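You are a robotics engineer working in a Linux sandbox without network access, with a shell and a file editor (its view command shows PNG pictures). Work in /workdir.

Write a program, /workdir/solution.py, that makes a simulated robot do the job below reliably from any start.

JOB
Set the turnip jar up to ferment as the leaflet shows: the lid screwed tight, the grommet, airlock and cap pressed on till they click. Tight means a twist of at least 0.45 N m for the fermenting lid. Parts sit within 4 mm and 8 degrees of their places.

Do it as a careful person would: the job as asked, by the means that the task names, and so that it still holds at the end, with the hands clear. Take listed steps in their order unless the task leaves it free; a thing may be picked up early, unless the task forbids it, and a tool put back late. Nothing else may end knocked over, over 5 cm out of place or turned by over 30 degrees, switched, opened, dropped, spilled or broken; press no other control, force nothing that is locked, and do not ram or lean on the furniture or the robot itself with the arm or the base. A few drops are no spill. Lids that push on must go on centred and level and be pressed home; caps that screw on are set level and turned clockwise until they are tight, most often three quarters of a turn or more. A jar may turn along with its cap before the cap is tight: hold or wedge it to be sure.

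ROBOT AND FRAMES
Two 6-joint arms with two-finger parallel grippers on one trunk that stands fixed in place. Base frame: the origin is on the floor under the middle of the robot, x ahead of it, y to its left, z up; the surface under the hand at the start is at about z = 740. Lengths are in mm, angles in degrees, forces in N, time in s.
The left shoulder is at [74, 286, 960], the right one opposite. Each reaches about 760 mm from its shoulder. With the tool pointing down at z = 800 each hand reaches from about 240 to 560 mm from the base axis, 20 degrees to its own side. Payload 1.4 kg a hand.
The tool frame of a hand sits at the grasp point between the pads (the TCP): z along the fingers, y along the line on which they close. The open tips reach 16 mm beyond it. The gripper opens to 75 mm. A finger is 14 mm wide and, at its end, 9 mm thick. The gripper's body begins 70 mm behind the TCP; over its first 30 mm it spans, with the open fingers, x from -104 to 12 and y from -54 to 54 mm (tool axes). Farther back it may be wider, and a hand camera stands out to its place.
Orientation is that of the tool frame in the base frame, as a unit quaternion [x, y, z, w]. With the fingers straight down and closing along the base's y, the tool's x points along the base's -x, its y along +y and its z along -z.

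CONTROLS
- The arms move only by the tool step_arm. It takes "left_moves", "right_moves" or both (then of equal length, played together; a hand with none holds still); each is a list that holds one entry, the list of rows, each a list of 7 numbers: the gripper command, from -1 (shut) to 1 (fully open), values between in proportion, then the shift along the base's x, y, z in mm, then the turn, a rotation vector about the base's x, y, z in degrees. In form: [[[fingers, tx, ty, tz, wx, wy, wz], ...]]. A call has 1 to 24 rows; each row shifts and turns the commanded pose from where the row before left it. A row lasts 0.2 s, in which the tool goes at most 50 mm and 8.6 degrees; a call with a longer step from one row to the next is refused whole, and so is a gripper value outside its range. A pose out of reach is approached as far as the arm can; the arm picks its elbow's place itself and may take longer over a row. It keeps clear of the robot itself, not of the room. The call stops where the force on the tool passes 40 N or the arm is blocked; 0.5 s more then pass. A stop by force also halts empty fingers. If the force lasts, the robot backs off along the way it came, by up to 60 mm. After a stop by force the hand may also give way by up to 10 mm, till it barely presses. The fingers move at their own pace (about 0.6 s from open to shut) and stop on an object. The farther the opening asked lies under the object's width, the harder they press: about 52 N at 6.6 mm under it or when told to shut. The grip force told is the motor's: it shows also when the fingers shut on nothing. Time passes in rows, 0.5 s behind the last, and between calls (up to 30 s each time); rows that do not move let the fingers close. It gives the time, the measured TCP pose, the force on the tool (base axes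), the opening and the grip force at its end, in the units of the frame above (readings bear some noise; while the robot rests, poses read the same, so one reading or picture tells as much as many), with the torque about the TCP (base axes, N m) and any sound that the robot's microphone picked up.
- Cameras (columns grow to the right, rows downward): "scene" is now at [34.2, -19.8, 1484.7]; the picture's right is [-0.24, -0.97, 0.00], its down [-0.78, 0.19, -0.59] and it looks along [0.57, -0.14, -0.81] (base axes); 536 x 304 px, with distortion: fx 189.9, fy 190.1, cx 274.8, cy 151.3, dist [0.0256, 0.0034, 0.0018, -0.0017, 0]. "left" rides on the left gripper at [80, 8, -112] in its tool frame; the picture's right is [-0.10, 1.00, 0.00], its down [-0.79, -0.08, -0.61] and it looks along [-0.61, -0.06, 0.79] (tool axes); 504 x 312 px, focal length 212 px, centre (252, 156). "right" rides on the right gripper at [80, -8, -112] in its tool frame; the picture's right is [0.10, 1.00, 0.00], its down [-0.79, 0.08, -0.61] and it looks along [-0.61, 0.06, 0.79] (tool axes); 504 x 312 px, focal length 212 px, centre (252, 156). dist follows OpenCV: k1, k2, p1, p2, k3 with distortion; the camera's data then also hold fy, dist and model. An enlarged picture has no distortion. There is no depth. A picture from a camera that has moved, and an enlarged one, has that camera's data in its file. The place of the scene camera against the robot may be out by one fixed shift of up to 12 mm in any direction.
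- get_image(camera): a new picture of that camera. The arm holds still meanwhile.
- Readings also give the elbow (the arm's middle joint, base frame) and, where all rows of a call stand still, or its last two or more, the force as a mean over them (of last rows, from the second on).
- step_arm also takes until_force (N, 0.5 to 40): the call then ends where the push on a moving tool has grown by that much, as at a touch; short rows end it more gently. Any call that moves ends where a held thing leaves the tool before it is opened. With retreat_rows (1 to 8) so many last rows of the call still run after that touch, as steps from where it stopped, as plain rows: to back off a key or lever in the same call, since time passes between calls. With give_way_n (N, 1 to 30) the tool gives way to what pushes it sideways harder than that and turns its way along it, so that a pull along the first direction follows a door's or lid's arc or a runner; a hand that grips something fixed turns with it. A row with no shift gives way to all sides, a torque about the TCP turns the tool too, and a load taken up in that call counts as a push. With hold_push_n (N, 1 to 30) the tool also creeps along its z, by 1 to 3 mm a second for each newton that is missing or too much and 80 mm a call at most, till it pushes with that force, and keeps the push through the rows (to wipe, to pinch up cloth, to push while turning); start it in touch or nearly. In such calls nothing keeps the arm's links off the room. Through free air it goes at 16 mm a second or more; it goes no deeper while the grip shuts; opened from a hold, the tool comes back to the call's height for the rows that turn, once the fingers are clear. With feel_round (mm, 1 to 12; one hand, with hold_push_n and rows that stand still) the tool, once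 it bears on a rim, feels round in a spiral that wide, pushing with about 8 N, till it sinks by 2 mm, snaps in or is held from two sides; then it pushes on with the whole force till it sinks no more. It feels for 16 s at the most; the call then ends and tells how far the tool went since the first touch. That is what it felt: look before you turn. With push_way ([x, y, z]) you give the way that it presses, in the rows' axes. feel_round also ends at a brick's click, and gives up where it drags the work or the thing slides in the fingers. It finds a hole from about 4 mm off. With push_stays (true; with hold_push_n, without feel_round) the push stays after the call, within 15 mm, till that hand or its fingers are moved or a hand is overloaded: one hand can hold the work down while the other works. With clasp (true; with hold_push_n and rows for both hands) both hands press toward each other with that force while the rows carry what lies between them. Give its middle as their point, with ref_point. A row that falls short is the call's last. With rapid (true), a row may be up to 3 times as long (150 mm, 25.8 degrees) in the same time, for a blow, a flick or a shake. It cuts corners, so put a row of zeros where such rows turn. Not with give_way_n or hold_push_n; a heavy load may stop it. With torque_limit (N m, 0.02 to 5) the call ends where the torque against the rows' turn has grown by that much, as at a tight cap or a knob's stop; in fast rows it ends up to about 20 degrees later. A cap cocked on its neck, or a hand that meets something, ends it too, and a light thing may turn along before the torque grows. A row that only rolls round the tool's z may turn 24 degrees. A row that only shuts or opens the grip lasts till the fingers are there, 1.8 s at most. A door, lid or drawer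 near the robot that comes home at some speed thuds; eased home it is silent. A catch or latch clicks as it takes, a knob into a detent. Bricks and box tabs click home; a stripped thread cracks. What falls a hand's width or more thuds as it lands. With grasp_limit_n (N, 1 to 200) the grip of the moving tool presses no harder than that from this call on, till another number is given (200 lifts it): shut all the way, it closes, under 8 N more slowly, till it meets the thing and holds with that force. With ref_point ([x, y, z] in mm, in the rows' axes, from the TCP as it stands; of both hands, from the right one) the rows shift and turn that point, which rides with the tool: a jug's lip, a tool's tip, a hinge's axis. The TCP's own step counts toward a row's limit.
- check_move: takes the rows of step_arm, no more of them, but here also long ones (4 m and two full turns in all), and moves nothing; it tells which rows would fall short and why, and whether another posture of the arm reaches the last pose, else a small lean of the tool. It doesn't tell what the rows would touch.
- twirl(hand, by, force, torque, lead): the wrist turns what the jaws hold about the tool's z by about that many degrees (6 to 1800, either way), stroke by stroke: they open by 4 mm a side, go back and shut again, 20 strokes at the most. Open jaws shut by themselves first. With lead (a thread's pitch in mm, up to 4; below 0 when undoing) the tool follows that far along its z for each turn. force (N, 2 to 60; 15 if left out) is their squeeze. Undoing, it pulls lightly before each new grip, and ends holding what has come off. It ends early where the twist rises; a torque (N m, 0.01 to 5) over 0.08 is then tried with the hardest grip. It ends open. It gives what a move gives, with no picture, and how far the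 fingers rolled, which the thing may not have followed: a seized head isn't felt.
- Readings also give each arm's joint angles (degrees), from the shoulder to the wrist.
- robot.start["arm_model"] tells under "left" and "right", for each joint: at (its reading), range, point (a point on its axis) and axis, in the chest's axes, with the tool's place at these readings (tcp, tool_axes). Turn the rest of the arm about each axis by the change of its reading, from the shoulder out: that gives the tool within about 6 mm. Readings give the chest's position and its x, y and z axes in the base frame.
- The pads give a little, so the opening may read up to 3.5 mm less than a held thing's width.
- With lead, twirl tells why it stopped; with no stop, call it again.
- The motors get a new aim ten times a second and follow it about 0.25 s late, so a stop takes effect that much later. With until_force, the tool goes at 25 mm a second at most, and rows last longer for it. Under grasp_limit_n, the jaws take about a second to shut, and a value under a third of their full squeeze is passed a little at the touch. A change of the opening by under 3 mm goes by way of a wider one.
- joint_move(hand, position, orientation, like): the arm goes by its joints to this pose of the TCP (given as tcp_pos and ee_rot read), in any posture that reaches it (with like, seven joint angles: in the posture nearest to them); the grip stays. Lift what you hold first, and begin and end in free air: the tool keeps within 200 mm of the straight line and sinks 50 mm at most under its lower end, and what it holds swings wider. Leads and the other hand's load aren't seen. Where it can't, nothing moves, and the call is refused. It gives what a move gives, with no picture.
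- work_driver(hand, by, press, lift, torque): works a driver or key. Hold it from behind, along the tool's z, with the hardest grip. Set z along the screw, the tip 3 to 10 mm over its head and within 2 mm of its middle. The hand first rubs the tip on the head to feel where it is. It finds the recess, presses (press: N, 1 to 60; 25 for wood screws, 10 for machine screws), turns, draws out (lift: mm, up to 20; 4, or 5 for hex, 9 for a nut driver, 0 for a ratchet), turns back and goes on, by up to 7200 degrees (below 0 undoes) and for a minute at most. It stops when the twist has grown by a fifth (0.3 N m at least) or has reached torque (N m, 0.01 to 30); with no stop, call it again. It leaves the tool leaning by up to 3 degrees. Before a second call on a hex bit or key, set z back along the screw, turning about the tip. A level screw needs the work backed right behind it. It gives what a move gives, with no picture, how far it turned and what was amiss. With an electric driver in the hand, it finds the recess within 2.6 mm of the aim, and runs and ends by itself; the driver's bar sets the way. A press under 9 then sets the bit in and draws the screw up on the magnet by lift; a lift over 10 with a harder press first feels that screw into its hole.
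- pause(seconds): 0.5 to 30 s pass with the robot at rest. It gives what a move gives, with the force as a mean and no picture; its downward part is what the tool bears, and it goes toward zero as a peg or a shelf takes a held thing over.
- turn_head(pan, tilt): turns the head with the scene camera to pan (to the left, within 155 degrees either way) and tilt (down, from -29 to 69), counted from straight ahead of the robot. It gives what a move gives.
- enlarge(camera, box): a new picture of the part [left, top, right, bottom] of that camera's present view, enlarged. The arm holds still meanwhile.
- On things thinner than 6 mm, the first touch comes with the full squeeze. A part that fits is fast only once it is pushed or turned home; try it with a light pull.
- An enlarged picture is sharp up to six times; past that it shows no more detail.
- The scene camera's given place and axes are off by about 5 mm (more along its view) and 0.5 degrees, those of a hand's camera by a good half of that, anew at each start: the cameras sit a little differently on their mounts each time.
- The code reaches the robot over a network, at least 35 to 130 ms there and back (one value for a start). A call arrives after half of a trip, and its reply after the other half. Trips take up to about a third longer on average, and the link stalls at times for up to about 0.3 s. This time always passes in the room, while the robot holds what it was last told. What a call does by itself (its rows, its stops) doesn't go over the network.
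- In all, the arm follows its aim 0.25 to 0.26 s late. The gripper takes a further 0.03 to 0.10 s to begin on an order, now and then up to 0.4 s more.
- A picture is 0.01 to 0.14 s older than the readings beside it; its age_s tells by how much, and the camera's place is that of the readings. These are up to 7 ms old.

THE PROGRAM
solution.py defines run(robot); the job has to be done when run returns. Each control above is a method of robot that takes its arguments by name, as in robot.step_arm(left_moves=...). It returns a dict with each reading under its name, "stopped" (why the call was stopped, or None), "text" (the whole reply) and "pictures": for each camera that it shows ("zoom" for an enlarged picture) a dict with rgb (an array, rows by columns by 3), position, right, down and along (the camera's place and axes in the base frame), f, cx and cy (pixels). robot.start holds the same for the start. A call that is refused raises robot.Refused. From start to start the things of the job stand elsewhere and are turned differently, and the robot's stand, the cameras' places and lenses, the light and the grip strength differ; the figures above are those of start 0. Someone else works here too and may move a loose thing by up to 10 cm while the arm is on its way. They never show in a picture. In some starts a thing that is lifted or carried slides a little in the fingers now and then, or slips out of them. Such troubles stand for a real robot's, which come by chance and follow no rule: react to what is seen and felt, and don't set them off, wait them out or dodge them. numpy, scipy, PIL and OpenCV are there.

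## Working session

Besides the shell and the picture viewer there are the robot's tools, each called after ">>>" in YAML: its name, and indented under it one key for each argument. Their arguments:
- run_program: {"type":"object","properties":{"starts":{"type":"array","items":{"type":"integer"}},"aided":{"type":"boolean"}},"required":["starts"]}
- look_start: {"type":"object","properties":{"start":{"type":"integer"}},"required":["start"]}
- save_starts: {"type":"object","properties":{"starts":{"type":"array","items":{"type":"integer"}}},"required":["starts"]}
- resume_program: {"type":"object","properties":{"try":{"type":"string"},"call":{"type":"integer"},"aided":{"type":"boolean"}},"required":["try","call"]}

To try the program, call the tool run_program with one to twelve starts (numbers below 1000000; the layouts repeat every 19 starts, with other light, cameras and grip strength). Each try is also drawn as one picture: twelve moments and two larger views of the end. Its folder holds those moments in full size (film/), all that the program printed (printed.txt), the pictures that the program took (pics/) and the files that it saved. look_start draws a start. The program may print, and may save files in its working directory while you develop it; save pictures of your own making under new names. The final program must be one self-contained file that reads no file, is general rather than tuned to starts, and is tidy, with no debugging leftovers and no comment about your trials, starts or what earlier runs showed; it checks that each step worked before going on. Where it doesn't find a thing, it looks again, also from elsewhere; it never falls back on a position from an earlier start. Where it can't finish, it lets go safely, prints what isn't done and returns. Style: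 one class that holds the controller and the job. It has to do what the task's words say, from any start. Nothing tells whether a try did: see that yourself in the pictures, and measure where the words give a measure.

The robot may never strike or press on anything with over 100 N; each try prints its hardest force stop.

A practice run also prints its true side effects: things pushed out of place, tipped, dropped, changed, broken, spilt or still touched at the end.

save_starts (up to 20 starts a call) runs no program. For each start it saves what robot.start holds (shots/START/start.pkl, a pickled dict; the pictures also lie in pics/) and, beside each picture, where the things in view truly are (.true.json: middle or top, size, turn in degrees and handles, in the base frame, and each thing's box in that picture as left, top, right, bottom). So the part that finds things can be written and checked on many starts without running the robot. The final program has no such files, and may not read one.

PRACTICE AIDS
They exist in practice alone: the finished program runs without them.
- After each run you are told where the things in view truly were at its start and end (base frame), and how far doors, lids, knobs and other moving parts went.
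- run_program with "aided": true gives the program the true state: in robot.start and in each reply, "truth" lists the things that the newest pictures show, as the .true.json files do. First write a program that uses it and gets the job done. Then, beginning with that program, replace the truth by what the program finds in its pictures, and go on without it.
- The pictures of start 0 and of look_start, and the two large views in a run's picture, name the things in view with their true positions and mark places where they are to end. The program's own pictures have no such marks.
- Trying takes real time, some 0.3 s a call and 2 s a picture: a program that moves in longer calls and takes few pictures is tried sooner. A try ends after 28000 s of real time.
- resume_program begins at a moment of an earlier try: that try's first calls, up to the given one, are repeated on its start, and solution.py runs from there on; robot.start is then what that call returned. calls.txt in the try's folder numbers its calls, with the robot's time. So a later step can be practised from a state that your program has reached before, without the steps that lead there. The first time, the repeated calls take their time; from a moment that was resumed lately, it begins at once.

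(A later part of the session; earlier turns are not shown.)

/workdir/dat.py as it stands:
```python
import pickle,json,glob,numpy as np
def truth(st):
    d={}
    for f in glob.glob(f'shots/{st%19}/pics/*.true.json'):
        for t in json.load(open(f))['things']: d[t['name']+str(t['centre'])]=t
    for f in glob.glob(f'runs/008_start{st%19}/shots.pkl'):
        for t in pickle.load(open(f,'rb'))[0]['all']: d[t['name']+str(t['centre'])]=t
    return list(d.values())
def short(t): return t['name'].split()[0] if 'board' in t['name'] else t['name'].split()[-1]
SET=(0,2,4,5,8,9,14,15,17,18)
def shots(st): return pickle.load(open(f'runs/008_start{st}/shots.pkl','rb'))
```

```bash
cd /workdir && cat src/52_job.py
```

```text
    # ------------------------------------------------------------ fetching a part

    def locate(self, name):
        """The loose part of this kind that is easiest to take."""
        if all(thing.name != name for thing in self.things):
            self.seek([name])
        found = [thing for thing in self.things if thing.name == name]
        if not found:
            raise RuntimeError(f'the {name} is not to be seen')
        if len(found) > 1:
            return min(found, key=lambda thing: self.grips(name, thing, thing).cost.min() - 100 * on_jar(thing))
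        return found[0]

    def fetch(self, name):
        """Pick up a part of this kind. Returns the hand that holds it."""
        thing, near = self.locate(name), None
        for _ in range(6):
            if not thing.sure:
                hand = self.vantage(thing.at, lambda sight: 15 * abs(abs(sight @ thing.axis) - 0.8))
                thing, near = self.inspect(hand, thing), None
                continue
            plan = self.plan(thing, near)
            hand, rise = plan.hand, rise_over(name, thing, plan.hold)
            at = tool_at(thing, plan.hold, plan.axes)
            if hand == near and norm(self.tool(hand).at - at) < rise + 75:
                self.pick(thing, plan)
                return hand
            self.park(OTHER[hand])
            self.open(hand, 75)
            ways = np.array([(rise + up) * UP - back * plan.axes[:, 2] for back, up in ((45, 5), (25, 20), (0, 8))])
            postures = inverse(hand, at + ways, plan.axes, self.cameras[hand].error)
            postures = postures[np.isfinite(strain(postures))]
            self.travel(hand, postures[np.argmax(np.minimum(self.room(hand, postures), 12))])
            thing, near = self.inspect(hand, thing), hand
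        raise RuntimeError(f'no settled view of the {name}')

    def pick(self, thing, plan):
        name, hand, part = thing.name, plan.hand, PARTS[thing.name]
        axes, rise = plan.axes, rise_over(thing.name, thing, plan.hold)
        self.open(hand, part.width + 18)
        self.travel(hand, self.solve(hand, tool_at(thing, plan.hold, axes) + (rise + 6) * UP, axes))
        self.ease(hand, tool_at(thing, plan.hold, axes) + rise * UP, axes, 1.6)
        before = thing.axis
        if self.inspect(hand, thing, anew=False) is not thing:
            raise RuntimeError(f'the {name} has moved')
        axes = turn(swing(before, thing.axis)) @ axes
        self.ease(hand, tool_at(thing, plan.hold, axes) + 5 * UP, axes)
        self.ease(hand, tool_at(thing, plan.hold, axes), axes, 2.0, free=False)
        self.grasp(hand, thing, part.width, plan.hold[1])
        self.forget(thing)
        self.shift(hand, (45 + on_jar(thing) * part.meet / 2) * UP, 0.4)
        self.check_load(hand)

    def grasp(self, hand, thing, width, aside=0.0, fixed=False):
        """Shut the fingers on a thing, which they centre between them. A fixed one is not to be lifted."""
        here = self.tool(hand)
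        self.shut(hand, width)
        x, _, z = (thing.at - here.at) @ here.axes
        self.arms[hand].load = Data(name=thing.name, at=np.array([x, -aside, z]), axis=thing.axis @ here.axes,
                                    fixed=fixed)

    def holding(self, hand, goal, axes):
        """Place and axes, near these, of the tool that brings the part in its fingers to a pose."""
        load = self.arms[hand].load
        axes = turn(swing(axes @ load.axis, goal.axis)) @ axes
        return goal.at - axes @ load.at, axes

    def put_down(self, hand, goal, axes):
        name = self.arms[hand].load.name
        at, axes = self.holding(hand, goal, axes)
        self.travel(hand, self.solve(hand, at + 30 * UP, axes))
        self.ease(hand, at + 8 * UP, axes)
        self.ease(hand, at - 1.5 * UP, axes, 2.0, free=False)
        thing = self.new_thing(name, self.load_pose(hand))
        thing.sure = True
        self.open(hand, PARTS[name].width + 16)
        self.things.append(thing)
        self.shift(hand, (rise_over(name, thing, (0, 0)) + 20) * UP, 0.3)

    # ------------------------------------------------------------ fitting a part

    def seat(self, name):
        """The pose that a part has in its place."""
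        if name == 'weight':
            follower = self.fitted[0]
            return pose(follower.at + (14 * len(self.fitted) - 27) * follower.axis, follower.axis)
        under = self.under(name)
        return stacked([under.name, name], under)[1][1]

    def under(self, name):
        """What a part is lined up with."""
        place = {'weight': 0, 'grommet': 4, 'cup': 4, 'bell': 6, 'cap': 6}.get(name)
        return self.jar if place is None else self.fitted[place]

    def sight_jar(self, hand):
        """Find the jar anew, by the plainest thing that is fixed to it."""
        mark = self.fitted[min(len(self.fitted) - 1, 4)] if len(self.fitted) > 3 else self.jar
        others = self.others(mark)
        for reach in (25.0, 120.0):
            view = self.look(hand, around(mark.name, mark, reach))
            if mark is self.jar:
                seen = find_jar(view, mark, reach, others=others)
            else:
                seen = fit(mark.name, search(mark.name, mark, view, reach)[0], view, others, 7.0, 2.0, (20, 20, 3))
            if seen.score > 0.55 and seen.seen > 0.3:
                self.move_jar(seen.at - mark.at)
                return
        raise RuntimeError('the jar is not where it was seen')

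    def refit(self, view, thing, others=()):
        """Bring the place of the jar, or of a part on it, up to date from a close picture."""
        loose = thing.name in ('follower', 'cup')
        seen, others = thing, [*self.others(thing), *others]
        for slack in (5.0, 2.0):
            seen = fit(thing.name, seen, view, others, slack, 2.0 if loose else 0.7, (3.0, 3.0, 1.0))
        if seen.score < 0.4:
            return False
        if loose:
            thing.at, thing.axis = seen.at, seen.axis
        else:
            self.move_jar(seen.at - thing.at)
        return True

    def check_seat(self, hand, under):
        """Look closely at what a part goes on."""
        if not self.refit(self.look(hand, around(under.name, under, 7.0)), under):
            raise RuntimeError(f'the {under.name} is not where it was seen')

    def bring_over(self, hand, axes, meet):
        """Hold the part just over its seat, lined up by the camera. Returns the tool's pose with the part home."""
        name = self.arms[hand].load.name
        at, axes = self.holding(hand, self.seat(name), axes)
        back = unit((axes[:, 0] - axes[:, 2]) * [1, 1, 0])
        ways = [(meet + 35) * UP + 35 * back + side * axes[:, 1] for side in (-85, 85, -50, 50)]
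        postures = inverse(hand, at + ways, axes, self.cameras[hand].error)
        self.travel(hand, postures[np.argmin(strain(postures) + [0, 0, 3, 3])])
        self.sight_jar(hand)
        at, axes = self.holding(hand, self.seat(name), axes)
        self.travel(hand, self.solve(hand, at + (meet + 20) * UP, axes))
        for _ in range(3):
            self.ease(hand, at + (meet + 9) * UP, axes, 2.0)
            self.check_load(hand)
            self.check_seat(hand, self.under(name))
            at, axes = self.holding(hand, self.seat(name), axes)
            if norm((self.tool(hand).at - at)[:2]) < 4 and self.height_over(hand, at) > meet + 1:
                return at, axes
        raise RuntimeError(f'the {name} does not line up')

    def pushing(self, hand, postures, forces):
        """What to tell the arm, so that the part in its fingers pushes down with these forces in these postures."""
        error, point = self.cameras[hand].error, self.arms[hand].load.at
        return np.array([q + lean_on(hand, q, error, point, -force * UP) for q, force in zip(postures, forces)])

    def lean(self, hand, at, axes, before, force, radius=0.0, rows=4):
        """Change the tool's downward push at this pose, and feel round in a spiral."""
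        rising = int(abs(force - before) / 3) + 1
        forces = np.append(np.linspace(before, force, rising + 1)[1:], np.full(rows, force))
        shares = np.append(np.zeros(rising), np.arange(1, rows + 1) / rows)
        spiral = [radius * min(2 * share, 1, 8 * (1 - share)) * level(900 * share) for share in shares]
        path = self.pushing(hand, self.solve(hand, at + np.array(spiral), axes), forces)
        self.play(hand, self.tremble(hand, path, 2, 1.1), bearing=True)

    def height_over(self, hand, at):
        return float(self.tool(hand).at[2] - at[2])

    def enter(self, hand, at, axes, meet):
        """Feel the part into the mouth of its seat. Tells whether it has sunk in."""
        self.ease(hand, at + (meet + 4) * UP, axes, 2.0, within=1.5)
        self.play(hand, self.tremble(hand, self.line(hand, at + max(meet - 9, 0) * UP, axes, 1.5), 3))
        for radius in (2.5, 4.5):
            height = self.height_over(hand, at)
            if height < meet - 5:
                break
            self.lean(hand, at + (height - 1) * UP, axes, 1.5, 3.0, radius, 18)
        return self.height_over(hand, at) < meet - 5

    def clicked(self):
        return 'snap' in self.heard or 'click' in self.heard

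    def press(self, hand, at, axes, most):
        """Press the part down ever harder, till it clicks or the force is reached."""
        before = 0.0
        for force in np.append(np.arange(3.0, most, 3.0), most):
            self.lean(hand, at, axes, before, force)
            before = force
            if self.clicked():
                break
        self.lean(hand, at + (self.height_over(hand, at) + 0.35 * before) * UP, axes, before, 0.0, rows=1)

    def press_home(self, hand, at, axes):
        """Press the part till it clicks; failing that, with the fingers higher up, where they cannot be in the way."""
        load = self.arms[hand].load
        self.press(hand, at, axes, CLICK)
        pad = (PAD - load.at) @ load.axis + SHAPES[load.name].height / 2
        higher = PARTS[load.name].levels[0] + 2 - pad
        if not self.clicked() and self.height_over(hand, at) < max(higher, 0) + 5:
            part = Data(name=load.name, at=self.seat(load.name).at, axis=UP)
            self.open(hand, PARTS[load.name].width + 10)
            self.ease(hand, at + (higher + 2) * UP, axes, 2.0, within=1.5)
            self.grasp(hand, part, PARTS[load.name].width, fixed=True)
            self.press(hand, at + (higher + 2) * UP, axes, CLICK)

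    def insert(self, hand, axes):
        """Put the part that a hand holds in its place, let go of it, and see that it sits there."""
        load = self.arms[hand].load
        name, part = load.name, PARTS[load.name]
        lower = 14 * (len(self.fitted) - 1) if name == 'weight' else 0
        meet, stop, self.heard = part.meet - lower, part.stop - lower, ''
        at, axes = self.bring_over(hand, axes, meet)
        if name == 'bell':
            stop = max(stop, self.fitted[6].at[2] + SHAPES['cup'].height / 2 + TIP + 5 - (at + axes @ PAD)[2])
            self.ease(hand, at + (meet + 4) * UP, axes, 2.0, within=1.5)
        elif not self.enter(hand, at, axes, meet) and name in ('follower', 'weight', 'lid', 'cup'):
            raise RuntimeError(f'the {name} does not go in')
        load.fixed = True
        if name == 'weight':
            at[:2] += (self.jar.at - self.seat(name).at)[:2]
        if part.press == CLICK:
            self.press_home(hand, at, axes)
        elif part.press:
            self.play(hand, self.tremble(hand, self.line(hand, at + stop * UP, axes, 2.5), 5))
            self.press(hand, at + stop * UP, axes, part.press)
        else:
            self.ease(hand, at + stop * UP, axes, 2.5, within=1.2)
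        self.open(hand, part.width + (3.5 if name == 'weight' else 14))
        if name == 'weight':
            self.open(hand, part.width - 18)
        self.shift(hand, (meet - stop + 35) * UP, 0.3)
        self.confirm(hand, name, meet)

    def confirm(self, hand, name, meet):
        """Count a part as fitted, unless it is seen to stand too high or askew, or has not clicked."""
        part, under, seat = PARTS[name], self.under(name), self.seat(name)
        view = self.look(hand, np.vstack([around(name, seat, 12.0), around(name, pose(seat.at + meet * UP), 4.0)]))
        self.refit(view, under, [(name, seat)])
        seat = self.seat(name)
        seat.at = seat.at + (name == 'lid') * part.stop * UP
        seen, high = (fit(name, pose(seat.at + up * UP), view, self.others(), 7.0, 6.0, (5.0, 5.0, 8.0))
                      for up in (0, 0.75 * meet))
        seen = high if high.score > max(seen.score + 0.1, 0.6) else seen
        amiss = seen.score > 0.6 and (seen.at[2] - seat.at[2] > part.play or angle(seen.axis, UP) > 1.5 * part.play)
        if not self.clicked() if part.press == CLICK else amiss:
            self.things.append(self.new_thing(name, seen))
            raise RuntimeError(f'the {name} has not gone home')
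        self.fitted.append(Data(name=name, at=seen.at if name == 'follower' and seen.score > 0.5 else seat.at, axis=UP))

    def centre_follower(self):
        """The follower slides about in the jar: take it by its stem and bring it to the middle."""
        follower = self.fitted[0]
        for _ in range(3):
            hand = self.vantage(follower.at + 20 * UP, lambda sight: 10 * (1 + sight[:, 2]), (190.0, 230.0))
            self.sight_jar(hand)
            view = self.look(hand, around('follower', follower, 16.0))
            if not (self.refit(view, self.jar) and self.refit(view, follower)):
                raise RuntimeError('the follower is not to be seen in the jar')
            if norm((follower.at - self.jar.at)[:2]) < 2.2:
                break
            grips = self.grips('follower', pose(follower.at), fitting=True)
            h, k = np.unravel_index(grips.cost[:, 0].argmin(), grips.cost[:, 0].shape)
            hand, grip = list(SIDES)[h], ((21.0, 0.0), grips.heading[h, 0, k], TILTS[k])
            self.park(OTHER[hand])
            self.open(hand, 30)
            at, axes = grip_on(pose(follower.at), *grip)
            self.travel(hand, self.solve(hand, at + 40 * UP, axes))
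            self.ease(hand, at + 22 * UP, axes, 2.0)
            self.check_seat(hand, self.jar)
            self.check_seat(hand, follower)
            self.ease(hand, *grip_on(pose(follower.at), *grip), 2.5, within=2.0)
            self.grasp(hand, follower, PARTS['follower'].width, fixed=True)
            follower.at[:2] = self.jar.at[:2]
            self.ease(hand, *self.holding(hand, pose(follower.at), axes), 1.0, within=0.8)
            self.open(hand, 30)
            self.shift(hand, 45 * UP, 0.3)
        self.centred = True

    # ------------------------------------------------------------ screwing the lid on

    def stroke_range(self, hand):
        """The cost of a hand's turning the lid, its tilt, and the heading from which and how far it can turn it."""
        lid = self.fitted[4]
        costs = self.grips('lid', pose(lid.at), lid, fitting=True).all[list(SIDES).index(hand), 0]
        usable = np.isfinite(costs) & (costs < costs.min() + 1.5) & (TILTS[:, None] > 10)
        k = np.argmax(usable.sum(1) - np.minimum(costs.min(1), 99))
        first = last = costs[k].argmin()
        while usable[k, (first + 1) % len(HEADINGS)] and first - last < 10:
            first += 1
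        while usable[k, last - 1] and first - last < 11:
            last -= 1
        return Data(cost=costs[k].min() + 60 / (first - last) if first > last else np.inf, tilt=TILTS[k],
                    first=10.0 * first - 180, span=10.0 * (first - last))

    def stroke(self, hand, way, degrees, force, step, enough):
        """Grip the lid's knob and turn it clockwise, pushing down, till the twist is enough.

        Returns how far it has turned, and the twist after each step.
        """
        if not np.isfinite(way.cost):
            raise RuntimeError(f'the {hand} hand cannot turn the lid')
        lid, hold = self.fitted[4], holds('lid')[0]
        self.open(hand, 72)
        at, axes = grip_on(pose(lid.at), hold, way.first, way.tilt)
        self.travel(hand, self.solve(hand, at + 30 * UP, axes))
        self.ease(hand, at + 16 * UP, axes, 2.0)
        view = self.look(hand, around('lid', lid, 10.0))
        seen = fit('lid', lid, view, (), 8.0, 2.0, (8.0, 8.0, 4.0))
        seen = fit('lid', seen, view, (), 2.0, 2.0, 3.0)
        if seen.score < 0.45:
            raise RuntimeError('the lid is not where it was seen')
        self.move_jar((seen.at - lid.at) * [1, 1, 0])
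        lid.at = seen.at
        self.ease(hand, *grip_on(pose(lid.at), hold, way.first, way.tilt), 2.0, free=False)
        self.grasp(hand, lid, PARTS['lid'].width, fixed=True)
        here = self.tool(hand)
        swung = lambda by: (lid.at + about(2, -by) @ (here.at - lid.at), about(2, -by) @ here.axes)
        self.lean(hand, *swung(0), 0.0, force, rows=1)
        turned, twists = 0.0, [0.0]
        while turned < degrees and twists[-1] < enough(twists):
            angles = np.linspace(turned, min(turned + step(twists[-1]), degrees), int(step(twists[-1]) / 5) + 2)[1:]
            postures = [self.solve(hand, *swung(by)) for by in angles]
            self.play(hand, self.pushing(hand, postures, [force] * len(angles)), bearing=True)
            turned = angles[-1]
            twists.append(self.now[hand + '_moment'][2])
        turned = -turn_of(self.tool(hand).axes @ here.axes.T)[2]
        self.lean(hand, *swung(turned), force, 0.0, rows=1)
        self.open(hand, 72)
        self.shift(hand, 35 * UP, 0.5)
        return turned, twists[1:]

    def run_down(self):
        """Turn the lid down its thread till it is snug. The push on the lid keeps the jar from turning so far."""
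        ways = {hand: self.stroke_range(hand) for hand in SIDES}
        hand = min(SIDES, key=lambda hand: ways[hand].cost + self.arms[hand].parked)
        self.park(OTHER[hand])
        running = []
        snug = lambda twists: SNUG + (np.median(running + twists[1:-1]) if len(running + twists) > 2 else SNUG)
        while self.to_run_down > 0:
            degrees = min(ways[hand].span, self.to_run_down + 10)
            turned, twists = self.stroke(hand, ways[hand], degrees, 20.0, lambda twist: 25.0, snug)
            self.to_run_down = 0 if twists[-1] >= snug([0.0] + twists) else self.to_run_down - max(turned, 10)
            running += twists

    def handle_grip(self, heading, aslant, tilt):
        axes = tool(heading + 180 + aslant, tilt)
        return self.jar.at + 86 * level(heading) - axes @ (PAD - [0, 0, 6]), axes

    def plan_hold(self):
        """Which hand is to hold the jar's handle, how, and how far the jar must be turned for it first."""
        options = []
        slants, tilts = (each.ravel() for each in np.meshgrid(np.arange(-40, 41, 10.0), np.arange(40, 71, 10.0)))
        loose = np.vstack([[0, 0, 0], *(ring_points(thing.name, thing) for thing in self.things)])
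        for by in range(0, 360, 10):
            heading = self.handle - by
            if by and distance_to([handle_block(self.jar, heading - 15)], loose).min() < 5:
                break
            for hand, side in SIDES.items():
                error, (at, axes) = self.cameras[hand].error, self.handle_grip(heading, slants, tilts)
                postures, backed = (inverse(hand, at - back * axes[..., 2], axes, error) for back in (0, 45))
                cost = (strain(postures) + strain(backed)) / 2 + (slants / 30) ** 2 + (by > 0) * (2 + by / 60)
                cost[abs(wrap(side * (heading + slants) - 110)) > 50] = np.inf
                for k in np.flatnonzero(np.isfinite(cost)):
                    room = clearances(forward(hand, np.array([postures[k], backed[k]]), error), hand_balls(44),
                                      self.obstacles(hand, 'handle')).min()
                    if room > 6:
                        options.append(Data(cost=cost[k] + 3 * ramp(room, 18, 4) ** 2, hand=hand, by=by,
                                            aslant=slants[k], tilt=tilts[k]))
        if not options:
            raise RuntimeError('no hand can hold the jar')
        return min(options, key=lambda option: option.cost)

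    def hold_handle(self, hold):
        hand = hold.hand
        self.open(hand, 44)
        at, axes = self.handle_grip(self.handle, hold.aslant, hold.tilt)
        self.travel(hand, self.solve(hand, at - 45 * axes[:, 2], axes))
        self.ease(hand, at, axes, free=False)
        self.shut(hand, 13.0)

    def tighten(self):
        """Twist the lid tight while the other hand holds the jar by its handle."""
        hold = self.plan_hold()
        hand = OTHER[hold.hand]
        if hold.by:
            way = self.stroke_range(hand)
            self.handle -= self.stroke(hand, way, min(hold.by + 5, way.span), 3.0, lambda twist: 50.0,
                                       lambda twists: TIGHT)[0]
            return
        self.hold_handle(hold)
        way = self.stroke_range(hand)
        for _ in range(4):
            twists = self.stroke(hand, way, min(way.span, 60), 16.0, lambda twist: 8.0 if twist < 0.3 else 4.0,
                                 lambda twists: TIGHT)[1]
            self.tight = twists[-1] >= TIGHT
            if self.tight:
                break
        self.open(hold.hand, 44)
        self.shift(hold.hand, -50 * self.tool(hold.hand).axes[:, 2], 0.4)

    # ------------------------------------------------------------ the job

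    def prepare(self):
        """Map the table and get to know both arms."""
        self.call('turn_head', pan=0, tilt=60)
        for hand in SIDES:
            self.park(hand)
        self.snap('scene')
        self.survey()
        for hand in SIDES:
            if hand not in self.calibrated:
                self.calibrate(hand)
                self.park(hand)
        self.seek(PARTS)

    def step(self, after_trouble):
        """Do the next thing that is to be done."""
        done = len(self.fitted)
        if len(self.calibrated) < 2:
            return self.prepare()
        if after_trouble:
            self.survey()
        if done == 3 and not self.centred:
            return self.centre_follower()
        if done == 5 and self.to_run_down > 0:
            return self.run_down()
        if not after_trouble:
            self.survey()
        if done == 5 and not self.tight:
            return self.tighten()
        hand = next((hand for hand in SIDES if self.arms[hand].load), None) or self.fetch(ORDER[done])
        plan = self.plan_onward(hand)
        if plan.stopover:
            return self.put_down(hand, plan.stopover, plan.axes_there)
        return self.insert(hand, plan.axes_there)

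    def draw_back(self):
        """After a trouble: stop pushing, let go of all but a part that is being carried, and lift the hands."""
        for hand, arm in self.arms.items():
            if not arm.parked:
                self.play(hand, self.tremble(hand, self.joints(hand)[None], 4), bearing=True)
                arm.aim = self.joints(hand)
                if not arm.load or arm.load.fixed or self.gap(hand) < PARTS[arm.load.name].width - 6:
                    self.open(hand, max(arm.gap, self.gap(hand) + (3.5 if 52 < self.gap(hand) < 56 else 14)))
                self.shift(hand, 50 * UP, 0.3)

    def give_up(self):
        """Put down what is held, and take the hands away."""
        self.draw_back()
        for hand, arm in self.arms.items():
            if arm.load:
                name, axes = arm.load.name, self.tool(hand).axes
                spot = min(self.free_spots(name, None), key=lambda spot: norm(spot - self.tool(hand).at))
                axes = tool(heading_of(spot - [60, 300 * SIDES[hand], 0]), 20)
                goal = pose(spot, axes @ arm.load.axis)
                goal.at[2] += spot[2] - ring_points(name, goal)[:, 2].min()
                self.put_down(hand, goal, axes)
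            self.park(hand)

    def attempt(self, action, *arguments):
        """Tells whether an action went through."""
        try:
            action(*arguments)
        except (RuntimeError, ValueError, IndexError, cv2.error, self.robot.Refused) as trouble:
            print('Trouble:', trouble)
            return False
        return True

    def work(self):
        troubles, went_well = 0, True
        for _ in range(80):
            done = len(self.fitted)
            if done == len(ORDER) or troubles == 8:
                break
            went_well = self.attempt(self.step, not went_well)
            troubles = 0 if len(self.fitted) > done else troubles + (not went_well)
            if not went_well:
                self.attempt(self.draw_back)
        self.attempt(self.give_up)
        undone = ORDER[len(self.fitted):] + ['tightening the lid'] * (not self.tight)
        print('Not done: ' + ', '.join(undone) if undone else 'The jar is set up.')


def run(robot):
    Fermenter(robot).work()
```

```bash
cd /workdir && cat src/95_dev.py && cat pt.py && cat sv.py
```

```text
# ================================================================ DEV HARNESS (not in final)
import pickle, time, traceback, zlib, base64, builtins
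np.set_printoptions(precision=1, suppress=True, linewidth=200)
LOG, VIEWS, TROUBLES = [], [], []
DEV = Data(bot=None, n=0, t0=time.process_time(), last=None, out=None, fits=[])
def short(t): return t['name'].split()[0] if 'board' in t['name'] else t['name'].split()[-1]
def true_of(name, at):
    c = [t for t in (DEV.bot.now.get('truth') or []) if short(t) == name]
    if not c: return None
    t = min(c, key=lambda t: norm(at - t['centre']))
    return Data(at=np.array(t['centre']) + (21.5 * level(t['yaw']) if name == 'jar' else 0), tilt=t['tilt'], yaw=t['yaw'])
def say(*a): builtins.print(f"[{DEV.n}]", *a, file=DEV.out, flush=True)
def print(*a):
    say('>>', *a); TROUBLES.append(f"{DEV.n}:" + ' '.join(map(str, a)).replace('Trouble: ', '').replace('the ', '')[:60])
def versus(name, at):
    t = true_of(name, at.at)
    return f'{at.at} T{angle(at.axis, UP):.1f}' + (f' err{at.at - t.at} T{t.tilt} y{t.yaw:.0f}' if t else '')
def wrap_method(name, after, before=None):
    old = getattr(Fermenter, name)
    def new(self, *a, **k):
        if before: before(self, *a, **k)
        try:
            r = old(self, *a, **k)
        except Exception as e:
            if not getattr(e, 'told', 0):
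                e.told = 1; say('RAISE', name, repr(e)[:150], sc())
                if not isinstance(e, RuntimeError): say(traceback.format_exc()[-700:])
            raise
        after(self, r, *a, **k); return r
    setattr(Fermenter, name, new)
def a_call(self, r, control, **k):
    DEV.n += 1
    slim = dict(r, pictures={c: {a: b for a, b in p.items() if a != 'rgb'} for c, p in r.get('pictures', {}).items()})
    LOG.append((control, k, slim))
    if r.get('stopped'): say('STOPPED', r['stopped'][:150])
    if r.get('heard'): say('HEARD', r['heard'])
wrap_method('call', a_call)
def a_look(self, v, name, *a, **k):
    v.n = DEV.n; DEV.fits = []
    VIEWS.append(dict(n=DEV.n, camera=name, eye=v.eye, axes=v.axes, colour=self.cameras[name].colour, hidden=zlib.compress(np.uint8(v.hidden).tobytes()), fits=[]))
wrap_method('look', a_look)
_fit = fit
def fit(names, start, view, others=(), *a, **k):
    r = _fit(names, start, view, others, *a, **k); DEV.last = (names, r, view, others); DEV.fits.append(r)
    if VIEWS and getattr(view, 'n', -1) == VIEWS[-1]['n']:
        VIEWS[-1]['fits'].append((names, pose(start.at, start.axis), [(n, pose(o.at, o.axis)) for n, o in others], a, r))
    return r
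_hollow = hollowness
def hollowness(bell, view, end):
    r = _hollow(bell, view, end); say('hollow %.2f' % r, 'end', end, 'at %.0f' % angle(view.eye - bell.at, end)); return r
def sc(f=None): f = f or (DEV.last and DEV.last[1]); return 'sc%.2f/%.2f' % (f.score, f.seen) if f else ''
def yaws(self): return [(short(x), x['centre'][2], x['yaw']) for x in self.now.get('truth') or [] if short(x) in ('lid', 'jar')]
def checkpoint(self, *a):
    state = {k: v for k, v in vars(self).items() if k not in ('robot', 'now')}
    pickle.dump(state, open(f'state_{DEV.n:03d}.pkl', 'wb'))
    say('--- step', len(self.fitted), ORDER[len(self.fitted)], '%.0fs' % self.now['time_s'], 'cpu%.0f' % (time.process_time() - DEV.t0))
def listing(s): return ' '.join(t.name[:3] + ('' if t.axis[2] > .9 else '_T%.0f' % angle(t.axis, UP)) for t in s.things)
wrap_method('step', lambda *a: None, checkpoint)
wrap_method('survey', lambda s, r: say('survey', listing(s), 'jar', s.jar.at, s.handle))
wrap_method('seek', lambda s, r, n: say('seek', listing(s)))
wrap_method('calibrate', lambda s, r, h: say('calib', h, s.cameras[h].error[:9], s.cameras[h].shift, s.arms[h].friction * 10, len(s.sightings)))
wrap_method('inspect', lambda s, r, h, t, **k: say('inspect', t.name, sc(), versus(t.name, r)))
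def a_load(s, r, h):
    l = s.arms[h].load
    say('load', sc(max(DEV.fits, key=lambda f: f.evidence)), 'n%d gap' % len(DEV.fits), s.gap(h), l.at, 'phi%.0f' % heading_of(-l.axis[[2, 0]]), versus(l.name, s.load_pose(h)))
wrap_method('check_load', a_load)
wrap_method('refit', lambda s, r, v, t, *a: say('refit', t.name, sc(), versus(t.name, DEV.last[1]), (t.at - s.jar.at)[:2] if t.name == 'follower' else ''))
wrap_method('sight_jar', lambda s, r, h: say('sight', DEV.last[0], sc(), versus(DEV.last[0], DEV.last[1])))
def hd(axes): return heading_of(-axes[:, 0] + axes[:, 2])
def plan_text(r): return f'{r.hand} {np.array(r.hold)} tilt{r.tilt:.0f} cost{r.cost:.1f} to hd{hd(r.axes_there):.0f} ' + (f'STOPOVER {r.stopover.at} {r.stopover.axis}' if r.stopover else '')
wrap_method('pick', lambda *a: None, lambda s, t, r: say('pick', t.name, 'hd%.0f' % hd(r.axes), plan_text(r)))
wrap_method('plan_onward', lambda s, r, h: say('onward', plan_text(r)))
wrap_method('vantage', lambda s, r, *a: say('vantage', r, s.tool(r).at))
wrap_method('enter', lambda s, r, h, at, axes, meet: say('enter', r, s.tool(h).at - at, meet))
def a_lean(s, r, h, at, axes, before, force, radius=0.0, rows=4):
    if rows > 1: say('  lean', force, radius or '', s.tool(h).at - at, s.now[h + '_force'], versus(s.arms[h].load.name, s.load_pose(h)))
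wrap_method('lean', a_lean)
def b_confirm(s, h, name, meet): DEV.seat = name
def a_confirm(s, r, h, name, meet):
    f, g = DEV.fits[-2:]; p = s.fitted.pop(); seat = s.seat(name); s.fitted.append(p)
    say('confirm', name, sc(f), 'off', f.at - seat.at, versus(name, f), 'high', sc(g), g.at - seat.at)
wrap_method('confirm', a_confirm)
wrap_method('stroke', lambda s, r, h, way, *a: say('stroke', h, 'first%.0f span%.0f tilt%.0f' % (way.first, way.span, way.tilt), 'turned%.0f' % r[0], r[1], yaws(s)))
wrap_method('plan_hold', lambda s, r: say('hold', {k: (v if k == 'hand' else round(float(v), 1)) for k, v in vars(r).items()}))
wrap_method('hold_handle', lambda s, r, h: say('handle gap', s.gap(h.hand), yaws(s)))
wrap_method('attempt', lambda *a: None)
RESUME = None
def run(robot):
    DEV.out = open('dev.txt', 'w')
    DEV.bot = b = Fermenter(robot)
    if RESUME:
        DEV.n = RESUME[0]
        vars(b).update(pickle.loads(zlib.decompress(base64.b64decode(RESUME[1]))))
        for h in SIDES:
            b.play(h, b.tremble(h, b.arms[h].aim[None])); off = b.joints(h) - b.arms[h].aim
            if abs(off).max() > 1: say('RESYNC', h, off)
            b.arms[h].aim = b.joints(h)
    try:
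        globals().get('experiment', Fermenter.work)(b)
    except Exception:
        builtins.print(traceback.format_exc()[-900:])
    finally:
        say('END cpu%.0f' % (time.process_time() - DEV.t0))
        builtins.print(' | '.join(TROUBLES)[-400:])
        pickle.dump(dict(log=LOG, views=VIEWS, first=RESUME[0] if RESUME else 0), open('log.pkl', 'wb'))
"""planner on the true layouts"""
import sys, time, glob, pickle
exec(''.join(open(f).read() for f in sorted(glob.glob('/workdir/src/[1-5]*.py'))))
from dat import *
np.set_printoptions(precision=1, suppress=True, linewidth=200)
def hd(axes): return heading_of(-axes[:, 0] + axes[:, 2])
def make(st):
    start=pickle.load(open(f'shots/{st}/start.pkl','rb'))
    b=Fermenter(Data(start=start)); T=truth(st); by={short(t):t for t in T}
    b.boards=[Data(at=np.array([*by[n]['centre'][:2],740.]),axes=about(2,wrap(2*(by[n]['yaw']-90))/2)) for n in('white','grey')]
    b.rack=b.boards[0].at+b.boards[0].axes@[55,-55,0]
    try: b.leaflet,b.edge=pickle.load(open('tmp/furn.pkl','rb'))[st]
    except Exception: b.leaflet,b.edge=None,230.
    j=by['jar']; b.jar=b.new_thing('jar',pose(np.array(j['centre'])+21.5*level(j['yaw']))); b.handle=j['yaw']+180
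    for t in T:
        if short(t) in PARTS and all(norm(o.at-t['centre'])>5 for o in b.things):
            axis=np.array(t['axis']) if 'axis' in t else about(2,t['yaw'])@about(1,t['tilt'])@UP
            if 0<t['tilt']<30:
                g=np.array([level(h) for h in range(0,360,10)]); d=b.ground(t['centre']+g*SHAPES[short(t)].radius*0.95); down=-unit(((d-d.mean())@g)); axis=unit(UP+np.tan(np.radians(t['tilt']))*down)
            b.things.append(b.new_thing(short(t),pose(t['centre'],axis))); b.things[-1].sure=True
    return b
def txt(r): return f'{r.hand[0]} {r.hold[0]:.0f} t{r.tilt:.0f} c{r.cost:.1f}'+(f' STOP({angle(r.stopover.axis,UP):.0f})' if r.stopover else '')
if __name__=='__main__':
  for st in [int(a) for a in sys.argv[1].split(',')]:
    b=make(st); out=''
    for k,n in enumerate(ORDER):
        if k==5:
            try: h=b.plan_hold(); out+=f' | HOLD {h.hand[0]} by{h.by} c{h.cost:.1f} span{b.stroke_range(OTHER[h.hand]).span:.0f}'
            except RuntimeError as e: out+=' | NO HOLD'
        if any(t.name==n for t in b.things):
            t=b.locate(n)
            try: p=b.plan(t); out+=f' | {n[:3]} '+txt(p) if p.cost>3 or p.stopover or not 0<=p.tilt else ''
            except RuntimeError as e: out+=f' | {n[:3]} NONE {t.at} T{angle(t.axis,UP):.0f}'
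            b.forget(t)
        s=b.seat(n); b.fitted.append(Data(name=n,at=s.at,axis=UP))
    print(st,b.jar.at[:2],out,flush=True)
"""survey on the saved scene tiles"""
import sys, time, glob
for f in sorted(glob.glob('/workdir/src/[1-5]*.py')): pass
exec(''.join(open(f).read() for f in sorted(glob.glob('/workdir/src/[1-5]*.py'))))
from dat import *
np.set_printoptions(precision=1, suppress=True, linewidth=200)
for st in [int(a) for a in sys.argv[1].split(',')] if len(sys.argv)>1 else SET:
    S=shots(st); col=table_colour_in(S[2]['rgb']); t0=time.process_time(); top=top_view([S[i] for i in (2,1,3,5,4,6,7)],col)
    b=Fermenter.__new__(Fermenter); b.things=[];b.fitted=[];b.missed=[];b.jar=None;b.arms={}; b.note=lambda *a:None
    b.cameras={'scene':Data(home=top.eye)}
    b.leaflet,b.edge=find_leaflet(top),table_edge(top); b.boards=[find_board(top,w) for w in (True,False)]; b.rack=b.boards[0].at+b.boards[0].axes@[55,-55,0]
    T={short(t):t for t in truth(st)}; sh=(b.boards[1].at-T['grey']['centre'])*[1,1,0]
    b.survey_jar(top,allowed_ground(top,b.leaflet,b.edge)); al=b.open_ground(top); out=''
    for n in PARTS:
        F=find_part(n,top,al,b.ground,[stacked(['jar','turnips'],b.jar)[1]]); out+=f' {n[:3]}:'
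        for f in F:
            t=min([t for t in truth(st) if short(t)==n],key=lambda t:norm(f.at-t['centre'])); d=norm((f.at-t['centre']-sh)[:2])
            out+=f"[{f.merit:.2f} d{d:.0f}"+(f" T{angle(f.axis,UP):.0f}/{t['tilt']}" if abs(angle(f.axis,UP)-t['tilt'])>12 else '')+']'
    print(st,'jar',(b.jar.at-T['jar']['centre']-21.5*level(T['jar']['yaw'])-sh)[:2],round(wrap(b.handle-T['jar']['yaw']-180)),out,round(time.process_time()-t0,1))
```

```bash
cd /workdir && ls runs | tail -20; cat runs/023_start6/dev.txt | cut -c1-190 | tail -110
```

```text
009_start0
009_start25
009_start44
010_start6
011_start6
012_start6
013_start6
014_start6
015_start6
016_start6
017_start6
018_start6
019_start6
020_start6
021_start6
022_start6
023_start2
023_start4
023_start6
023_start9
[403] load sc0.86/0.62 n1 gap 34.9 [ 7.2  0.1 13.8] phi33 [412.3   9.7 968.3] T0.3 err[ 2.3 -1.3  0.3] T1 y-43
[404] refit lid sc0.77/0.67 [410.8   9.5 895.9] T0.7 err[ 0.8 -2.5  0.9] T0 y-165 
[408] enter True [ 0.4  0.1 13.4] 19.0
[409] HEARD snap, pop
[409]   lean 3.0  [ 0.   0.3 -0.5] [-1.4, -1.3, 1.5] [410.9   9.8 940.1] T0.2 err[ 0.9 -1.2  0.1] T1 y-43
[413] refit lid sc0.59/0.40 [409.6  10.  896. ] T0.5 err[-0.4 -2.   1. ] T0 y-165 
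[413] confirm cup sc0.83/0.96 off [ 2.5  1.3 -0.8] [412.1  11.2 939.9] T0.9 err[ 2.1 -0.8 -1.1] T0 y-44 high sc0.36/0.92 [1.7 0.4 5.3]
[413] --- step 7 bell 770s cpu86
[422] survey bel_T165 cap jar [409.6  10.  815.1] 93.0
[423] vantage right [ 341.  -242.2  818.4]
[424] hollow -0.19 end [-0. -0.  1.] at 40
[424] inspect bell sc0.69/1.00 [ 316.6 -252.4  757. ] T0.0 err[-2.4 -2.4 -0. ] T0 y129
[427] inspect bell sc0.72/1.00 [ 316.7 -252.6  756.9] T0.0 err[-2.3 -2.6 -0.1] T0 y129
[427] pick bell hd30 right [13.  0.] tilt30 cost-1.4 to hd40 
[431] inspect bell sc0.74/1.00 [ 316.2 -252.6  757.2] T0.0 err[-2.8 -2.6  0.2] T0 y129
[436] load sc0.70/0.68 n1 gap 19.8 [ 6.   0.7 20.4] phi31 [ 312.7 -251.7  795.3] T2.9 err[-1.3 -1.7  0.3] T2 y136
[436] onward right [13.  0.] tilt30 cost0.2 to hd40 
[438] sight lid sc0.73/0.77 [410.9  11.4 895.4] T0.3 err[ 0.9 -0.6  0.4] T0 y-165
[441] load sc0.66/0.69 n1 gap 19.8 [ 6.3  0.8 19.5] phi32 [411.7  10.2 998.6] T3.8 err[ 1.7 -1.8  0.6] T1 y145
[442] refit cup sc0.83/0.87 [412.5  11.2 939.6] T0.8 err[ 2.5 -0.8 -1.4] T0 y-44 
[450] refit cup sc0.82/0.82 [413.4  11.8 939. ] T0.9 err[ 3.4 -0.2 -2. ] T0 y-43 
[450] confirm bell sc0.56/1.00 off [-0.3  0.1  6.3] [413.1  11.8 951.6] T0.9 err[ 2.1 -0.2 -0.4] T0 y146 high sc0.19/1.00 [-0.2  0.1 25.9]
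[450] --- step 8 cap 836s cpu91
[459] survey cap jar [410.9  11.4 814.5] 93.0
[462] inspect cap sc0.81/1.00 [ 446.  -340.1  748.5] T12.9 err[-2.  -5.1 -3.5] T13 y-151
[462] pick cap hd-90 right [0.5 0. ] tilt25 cost-0.6 to hd40 
[466] inspect cap sc0.80/1.00 [ 445.2 -340.6  749.8] T13.3 err[-2.8 -5.6 -2.2] T13 y-151
[471] load sc0.61/0.65 n1 gap 41.0 [ 0.4 -0.4  7.3] phi26 [ 438.6 -340.7  782.4] T14.9 err[-2.4 -6.7 -1.6] T14 y-151
[471] onward right [0.5 0. ] tilt25 cost0.3 to hd40 
[474] sight lid sc0.83/0.84 [408.2  11.  895.2] T1.1 err[-1.8 -1.   0.2] T0 y-165
[477] load sc0.52/0.45 n6 gap 41.0 [ 2.1 -1.5  3.8] phi28 [411.1   6.2 987.7] T5.6 err[ 0.1 -6.8  2.7] T1 y-22
[478] refit cup sc0.74/0.68 [412.3   9.8 939.5] T1.5 err[ 2.3 -2.2 -1.5] T0 y-43 
[481]   lean 3.0 2.5 [ 1.6 -0.7 -0. ] [1.2, -1.2, 3.1] [413.7   8.4 984.7] T1.3 err[-1.3 -5.6  1.7] T6 y-22
[482]   lean 3.0 4.5 [ 1.8 -1.1  0.9] [-1.6, -2.6, 2.1] [414.    8.  984.6] T1.8 err[-2.  -6.   1.6] T6 y-22
[482] enter False [ 1.8 -1.1 15.8] 12.0
[483]   lean 3.0  [ 3.4  2.2 15.5] [-1.3, -0.7, 5.9] [415.6  11.4 984.2] T3.6 err[-1.4 -5.6  1.2] T8 y-22
[484]   lean 6.0  [ 3.   2.6 14.7] [-3.1, -2.9, 8.0] [415.3  11.8 983.5] T4.0 err[-1.7 -6.2  0.5] T8 y-22
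[485]   lean 9.0  [ 3.8  1.9 13.9] [-3.0, -3.6, 10.1] [416.1  11.1 982.7] T3.9 err[-0.9 -7.9 -0.3] T8 y-21
[486]   lean 12.0  [ 3.4  1.2 13.1] [-2.7, -2.1, 14.1] [415.7  10.4 981.9] T3.6 err[-1.3 -7.6 -1.1] T8 y-21
[487]   lean 15.0  [ 3.4  1.2 12.2] [-3.0, -1.7, 17.2] [415.7  10.4 981. ] T3.5 err[-2.3 -8.6 -2. ] T8 y-21
[488]   lean 18.0  [3.8 0.3 9.9] [-1.6, -1.2, 20.7] [416.1   9.4 978.6] T3.2 err[-2.9 -9.6 -3.4] T6 y-21
[489]   lean 21.0  [4.5 0.1 3.8] [-2.6, -1.3, 21.7] [416.7   9.2 972.6] T2.4 err[-3.3 -9.8 -9.4] T6 y-20
[490]   lean 24.0  [ 4.6 -1.   2.9] [-0.7, -0.5, 23.9] [416.9   8.1 971.6] T2.7 err[ -3.1 -10.9  -9.4] T5 y-20
[491]   lean 26.0  [ 6.  -1.8  1.4] [-1.7, -0.6, 24.4] [418.3   7.2 970.2] T2.7 err[ -3.7 -11.8 -10.8] T6 y-19
[493] HEARD thud
[495] refit cup sc0.89/0.19 [410.6  11.3 939.5] T1.9 err[ 0.6 -0.7 -1.5] T0 y-39 
[495] RAISE confirm RuntimeError('the cap has not gone home') sc0.00/1.00
[495] >> Trouble: the cap has not gone home
[498] --- step 8 cap 933s cpu96
[507] survey cap_T90 jar [408.2  11.  814.3] 93.0
[510] inspect cap sc0.81/1.00 [ 697.1 -362.4  761.1] T90.3 err[ 3.1 -3.4  0.1] T90 y-85
[510] pick cap hd6 right [0.5 0. ] tilt-40 cost3.9 to hd-57 
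[514] inspect cap sc0.76/1.00 [ 695.  -365.   761.1] T90.1 err[ 1.  -6.   0.1] T90 y-85
[519] load sc1.00/0.70 n1 gap 40.9 [-3.1 -0.1  9.7] phi-40 [ 689.8 -363.2  781.1] T88.4 err[ 0.8 -6.2  1.1] T88 y-84
[519] onward right [0.5 0. ] tilt-40 cost5.4 to hd-57 
[522] sight lid sc0.74/0.34 [407.   10.4 895.6] T1.2 err[-3.  -1.6  0.6] T0 y-165
[525] load sc0.99/0.71 n1 gap 40.9 [-2.  -0.1 10.4] phi-40 [409.6   9.  996.2] T1.7 err[ 0.6 -5.   1.2] T2 y-112
[526] refit cup sc0.00/0.00 [409.3  10.8 939.9] T1.9 err[-0.7 -1.2 -1.1] T0 y-39 
[526] RAISE step RuntimeError('the cup is not where it was seen') sc0.00/0.00
[526] >> Trouble: the cup is not where it was seen
[528] --- step 8 cap 984s cpu101
[538] survey  jar [407.   10.4 814.7] 93.0
[538] onward right [0.5 0. ] tilt-40 cost5.3 to hd-57 
[541] sight lid sc0.76/0.34 [406.7  10.4 895.5] T1.2 err[-3.3 -1.6  0.5] T0 y-165
[544] load sc0.99/0.70 n1 gap 40.9 [-2.  -0.4 10.4] phi-41 [409.    8.8 987.8] T1.0 err[ 0.  -5.2  1.8] T1 y-112
[545] refit cup sc0.00/0.00 [409.   10.8 939.8] T1.9 err[-1.  -1.2 -1.2] T0 y-39 
[545] RAISE step RuntimeError('the cup is not where it was seen') sc0.00/0.00
[545] >> Trouble: the cup is not where it was seen
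[547] --- step 8 cap 1010s cpu103
[557] survey  jar [406.7  10.4 814.6] 93.0
[557] onward right [0.5 0. ] tilt-40 cost5.5 to hd-57 
[560] sight lid sc0.81/0.36 [406.8  10.5 895.4] T1.2 err[-3.2 -1.5  0.4] T0 y-165
[563] load sc0.99/0.70 n1 gap 40.9 [-1.9 -0.4 10.5] phi-40 [409.1   9.6 990.3] T2.2 err[-0.9 -4.4  1.3] T1 y-112
[564] refit cup sc0.00/0.00 [409.1  10.9 939.8] T1.9 err[-0.9 -1.1 -1.2] T0 y-39 
[564] RAISE step RuntimeError('the cup is not where it was seen') sc0.00/0.00
[564] >> Trouble: the cup is not where it was seen
[566] --- step 8 cap 1037s cpu105
[576] survey  jar [406.8  10.5 814.5] 93.0
[576] onward right [0.5 0. ] tilt-40 cost5.4 to hd-57 
[579] sight lid sc0.79/0.34 [406.8  10.3 895.1] T1.2 err[-3.2 -1.7  0.1] T0 y-165
[582] load sc0.99/0.70 n1 gap 40.9 [-2.3 -0.4 10.5] phi-40 [408.6   9.6 988.7] T2.5 err[-0.4 -4.4  1.7] T1 y-112
[583] refit cup sc0.00/0.00 [409.1  10.6 939.4] T1.9 err[-0.9 -1.4 -1.6] T0 y-39 
[583] RAISE step RuntimeError('the cup is not where it was seen') sc0.00/0.00
[583] >> Trouble: the cup is not where it was seen
[585] --- step 8 cap 1064s cpu107
[595] survey  jar [406.8  10.3 814.1] 93.0
[595] onward right [0.5 0. ] tilt-40 cost5.3 to hd-57 
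[598] sight lid sc0.74/0.33 [407.2  10.5 895.2] T1.1 err[-2.8 -1.5  0.2] T0 y-165
[601] load sc0.99/0.70 n1 gap 40.9 [-1.9 -0.3 10.3] phi-40 [410.    9.5 988.8] T1.1 err[-0.  -3.5  1.8] T1 y-112
[602] refit cup sc0.00/0.00 [409.5  10.9 939.5] T1.9 err[-0.5 -1.1 -1.5] T0 y-39 
[602] RAISE step RuntimeError('the cup is not where it was seen') sc0.00/0.00
[602] >> Trouble: the cup is not where it was seen
[604] --- step 8 cap 1091s cpu110
[614] survey  jar [407.2  10.5 814.3] 93.0
[614] onward right [0.5 0. ] tilt-40 cost5.4 to hd-57 
[617] sight lid sc0.82/0.34 [406.8  10.4 895. ] T1.3 err[-3.2 -1.6 -0. ] T0 y-165
[620] load sc0.99/0.70 n1 gap 40.9 [-2.2 -0.3 10.6] phi-40 [409.1   9.  988.7] T1.9 err[ 0.1 -5.   1.7] T1 y-113
[621] refit cup sc0.00/0.00 [409.1  10.8 939.3] T1.9 err[-0.9 -1.2 -1.7] T0 y-39 
[621] RAISE step RuntimeError('the cup is not where it was seen') sc0.00/0.00
[621] >> Trouble: the cup is not where it was seen
[623] --- step 8 cap 1118s cpu112
[633] survey  jar [406.8  10.4 814. ] 93.0
[633] onward right [0.5 0. ] tilt-40 cost5.4 to hd-57 
[636] sight lid sc0.77/0.35 [406.7  10.4 895. ] T1.3 err[-3.3 -1.6 -0. ] T0 y-165
[639] load sc0.99/0.71 n1 gap 40.9 [-2.1 -0.2 10.5] phi-40 [409.7   9.4 994.4] T1.9 err[-0.3 -3.6  1.4] T1 y-113
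[640] refit cup sc0.00/0.00 [409.   10.8 939.3] T1.9 err[-1.  -1.2 -1.7] T0 y-39 
[640] RAISE step RuntimeError('the cup is not where it was seen') sc0.00/0.00
[640] >> Trouble: the cup is not where it was seen
[651] >> Not done: cap
[651] END cpu115
```

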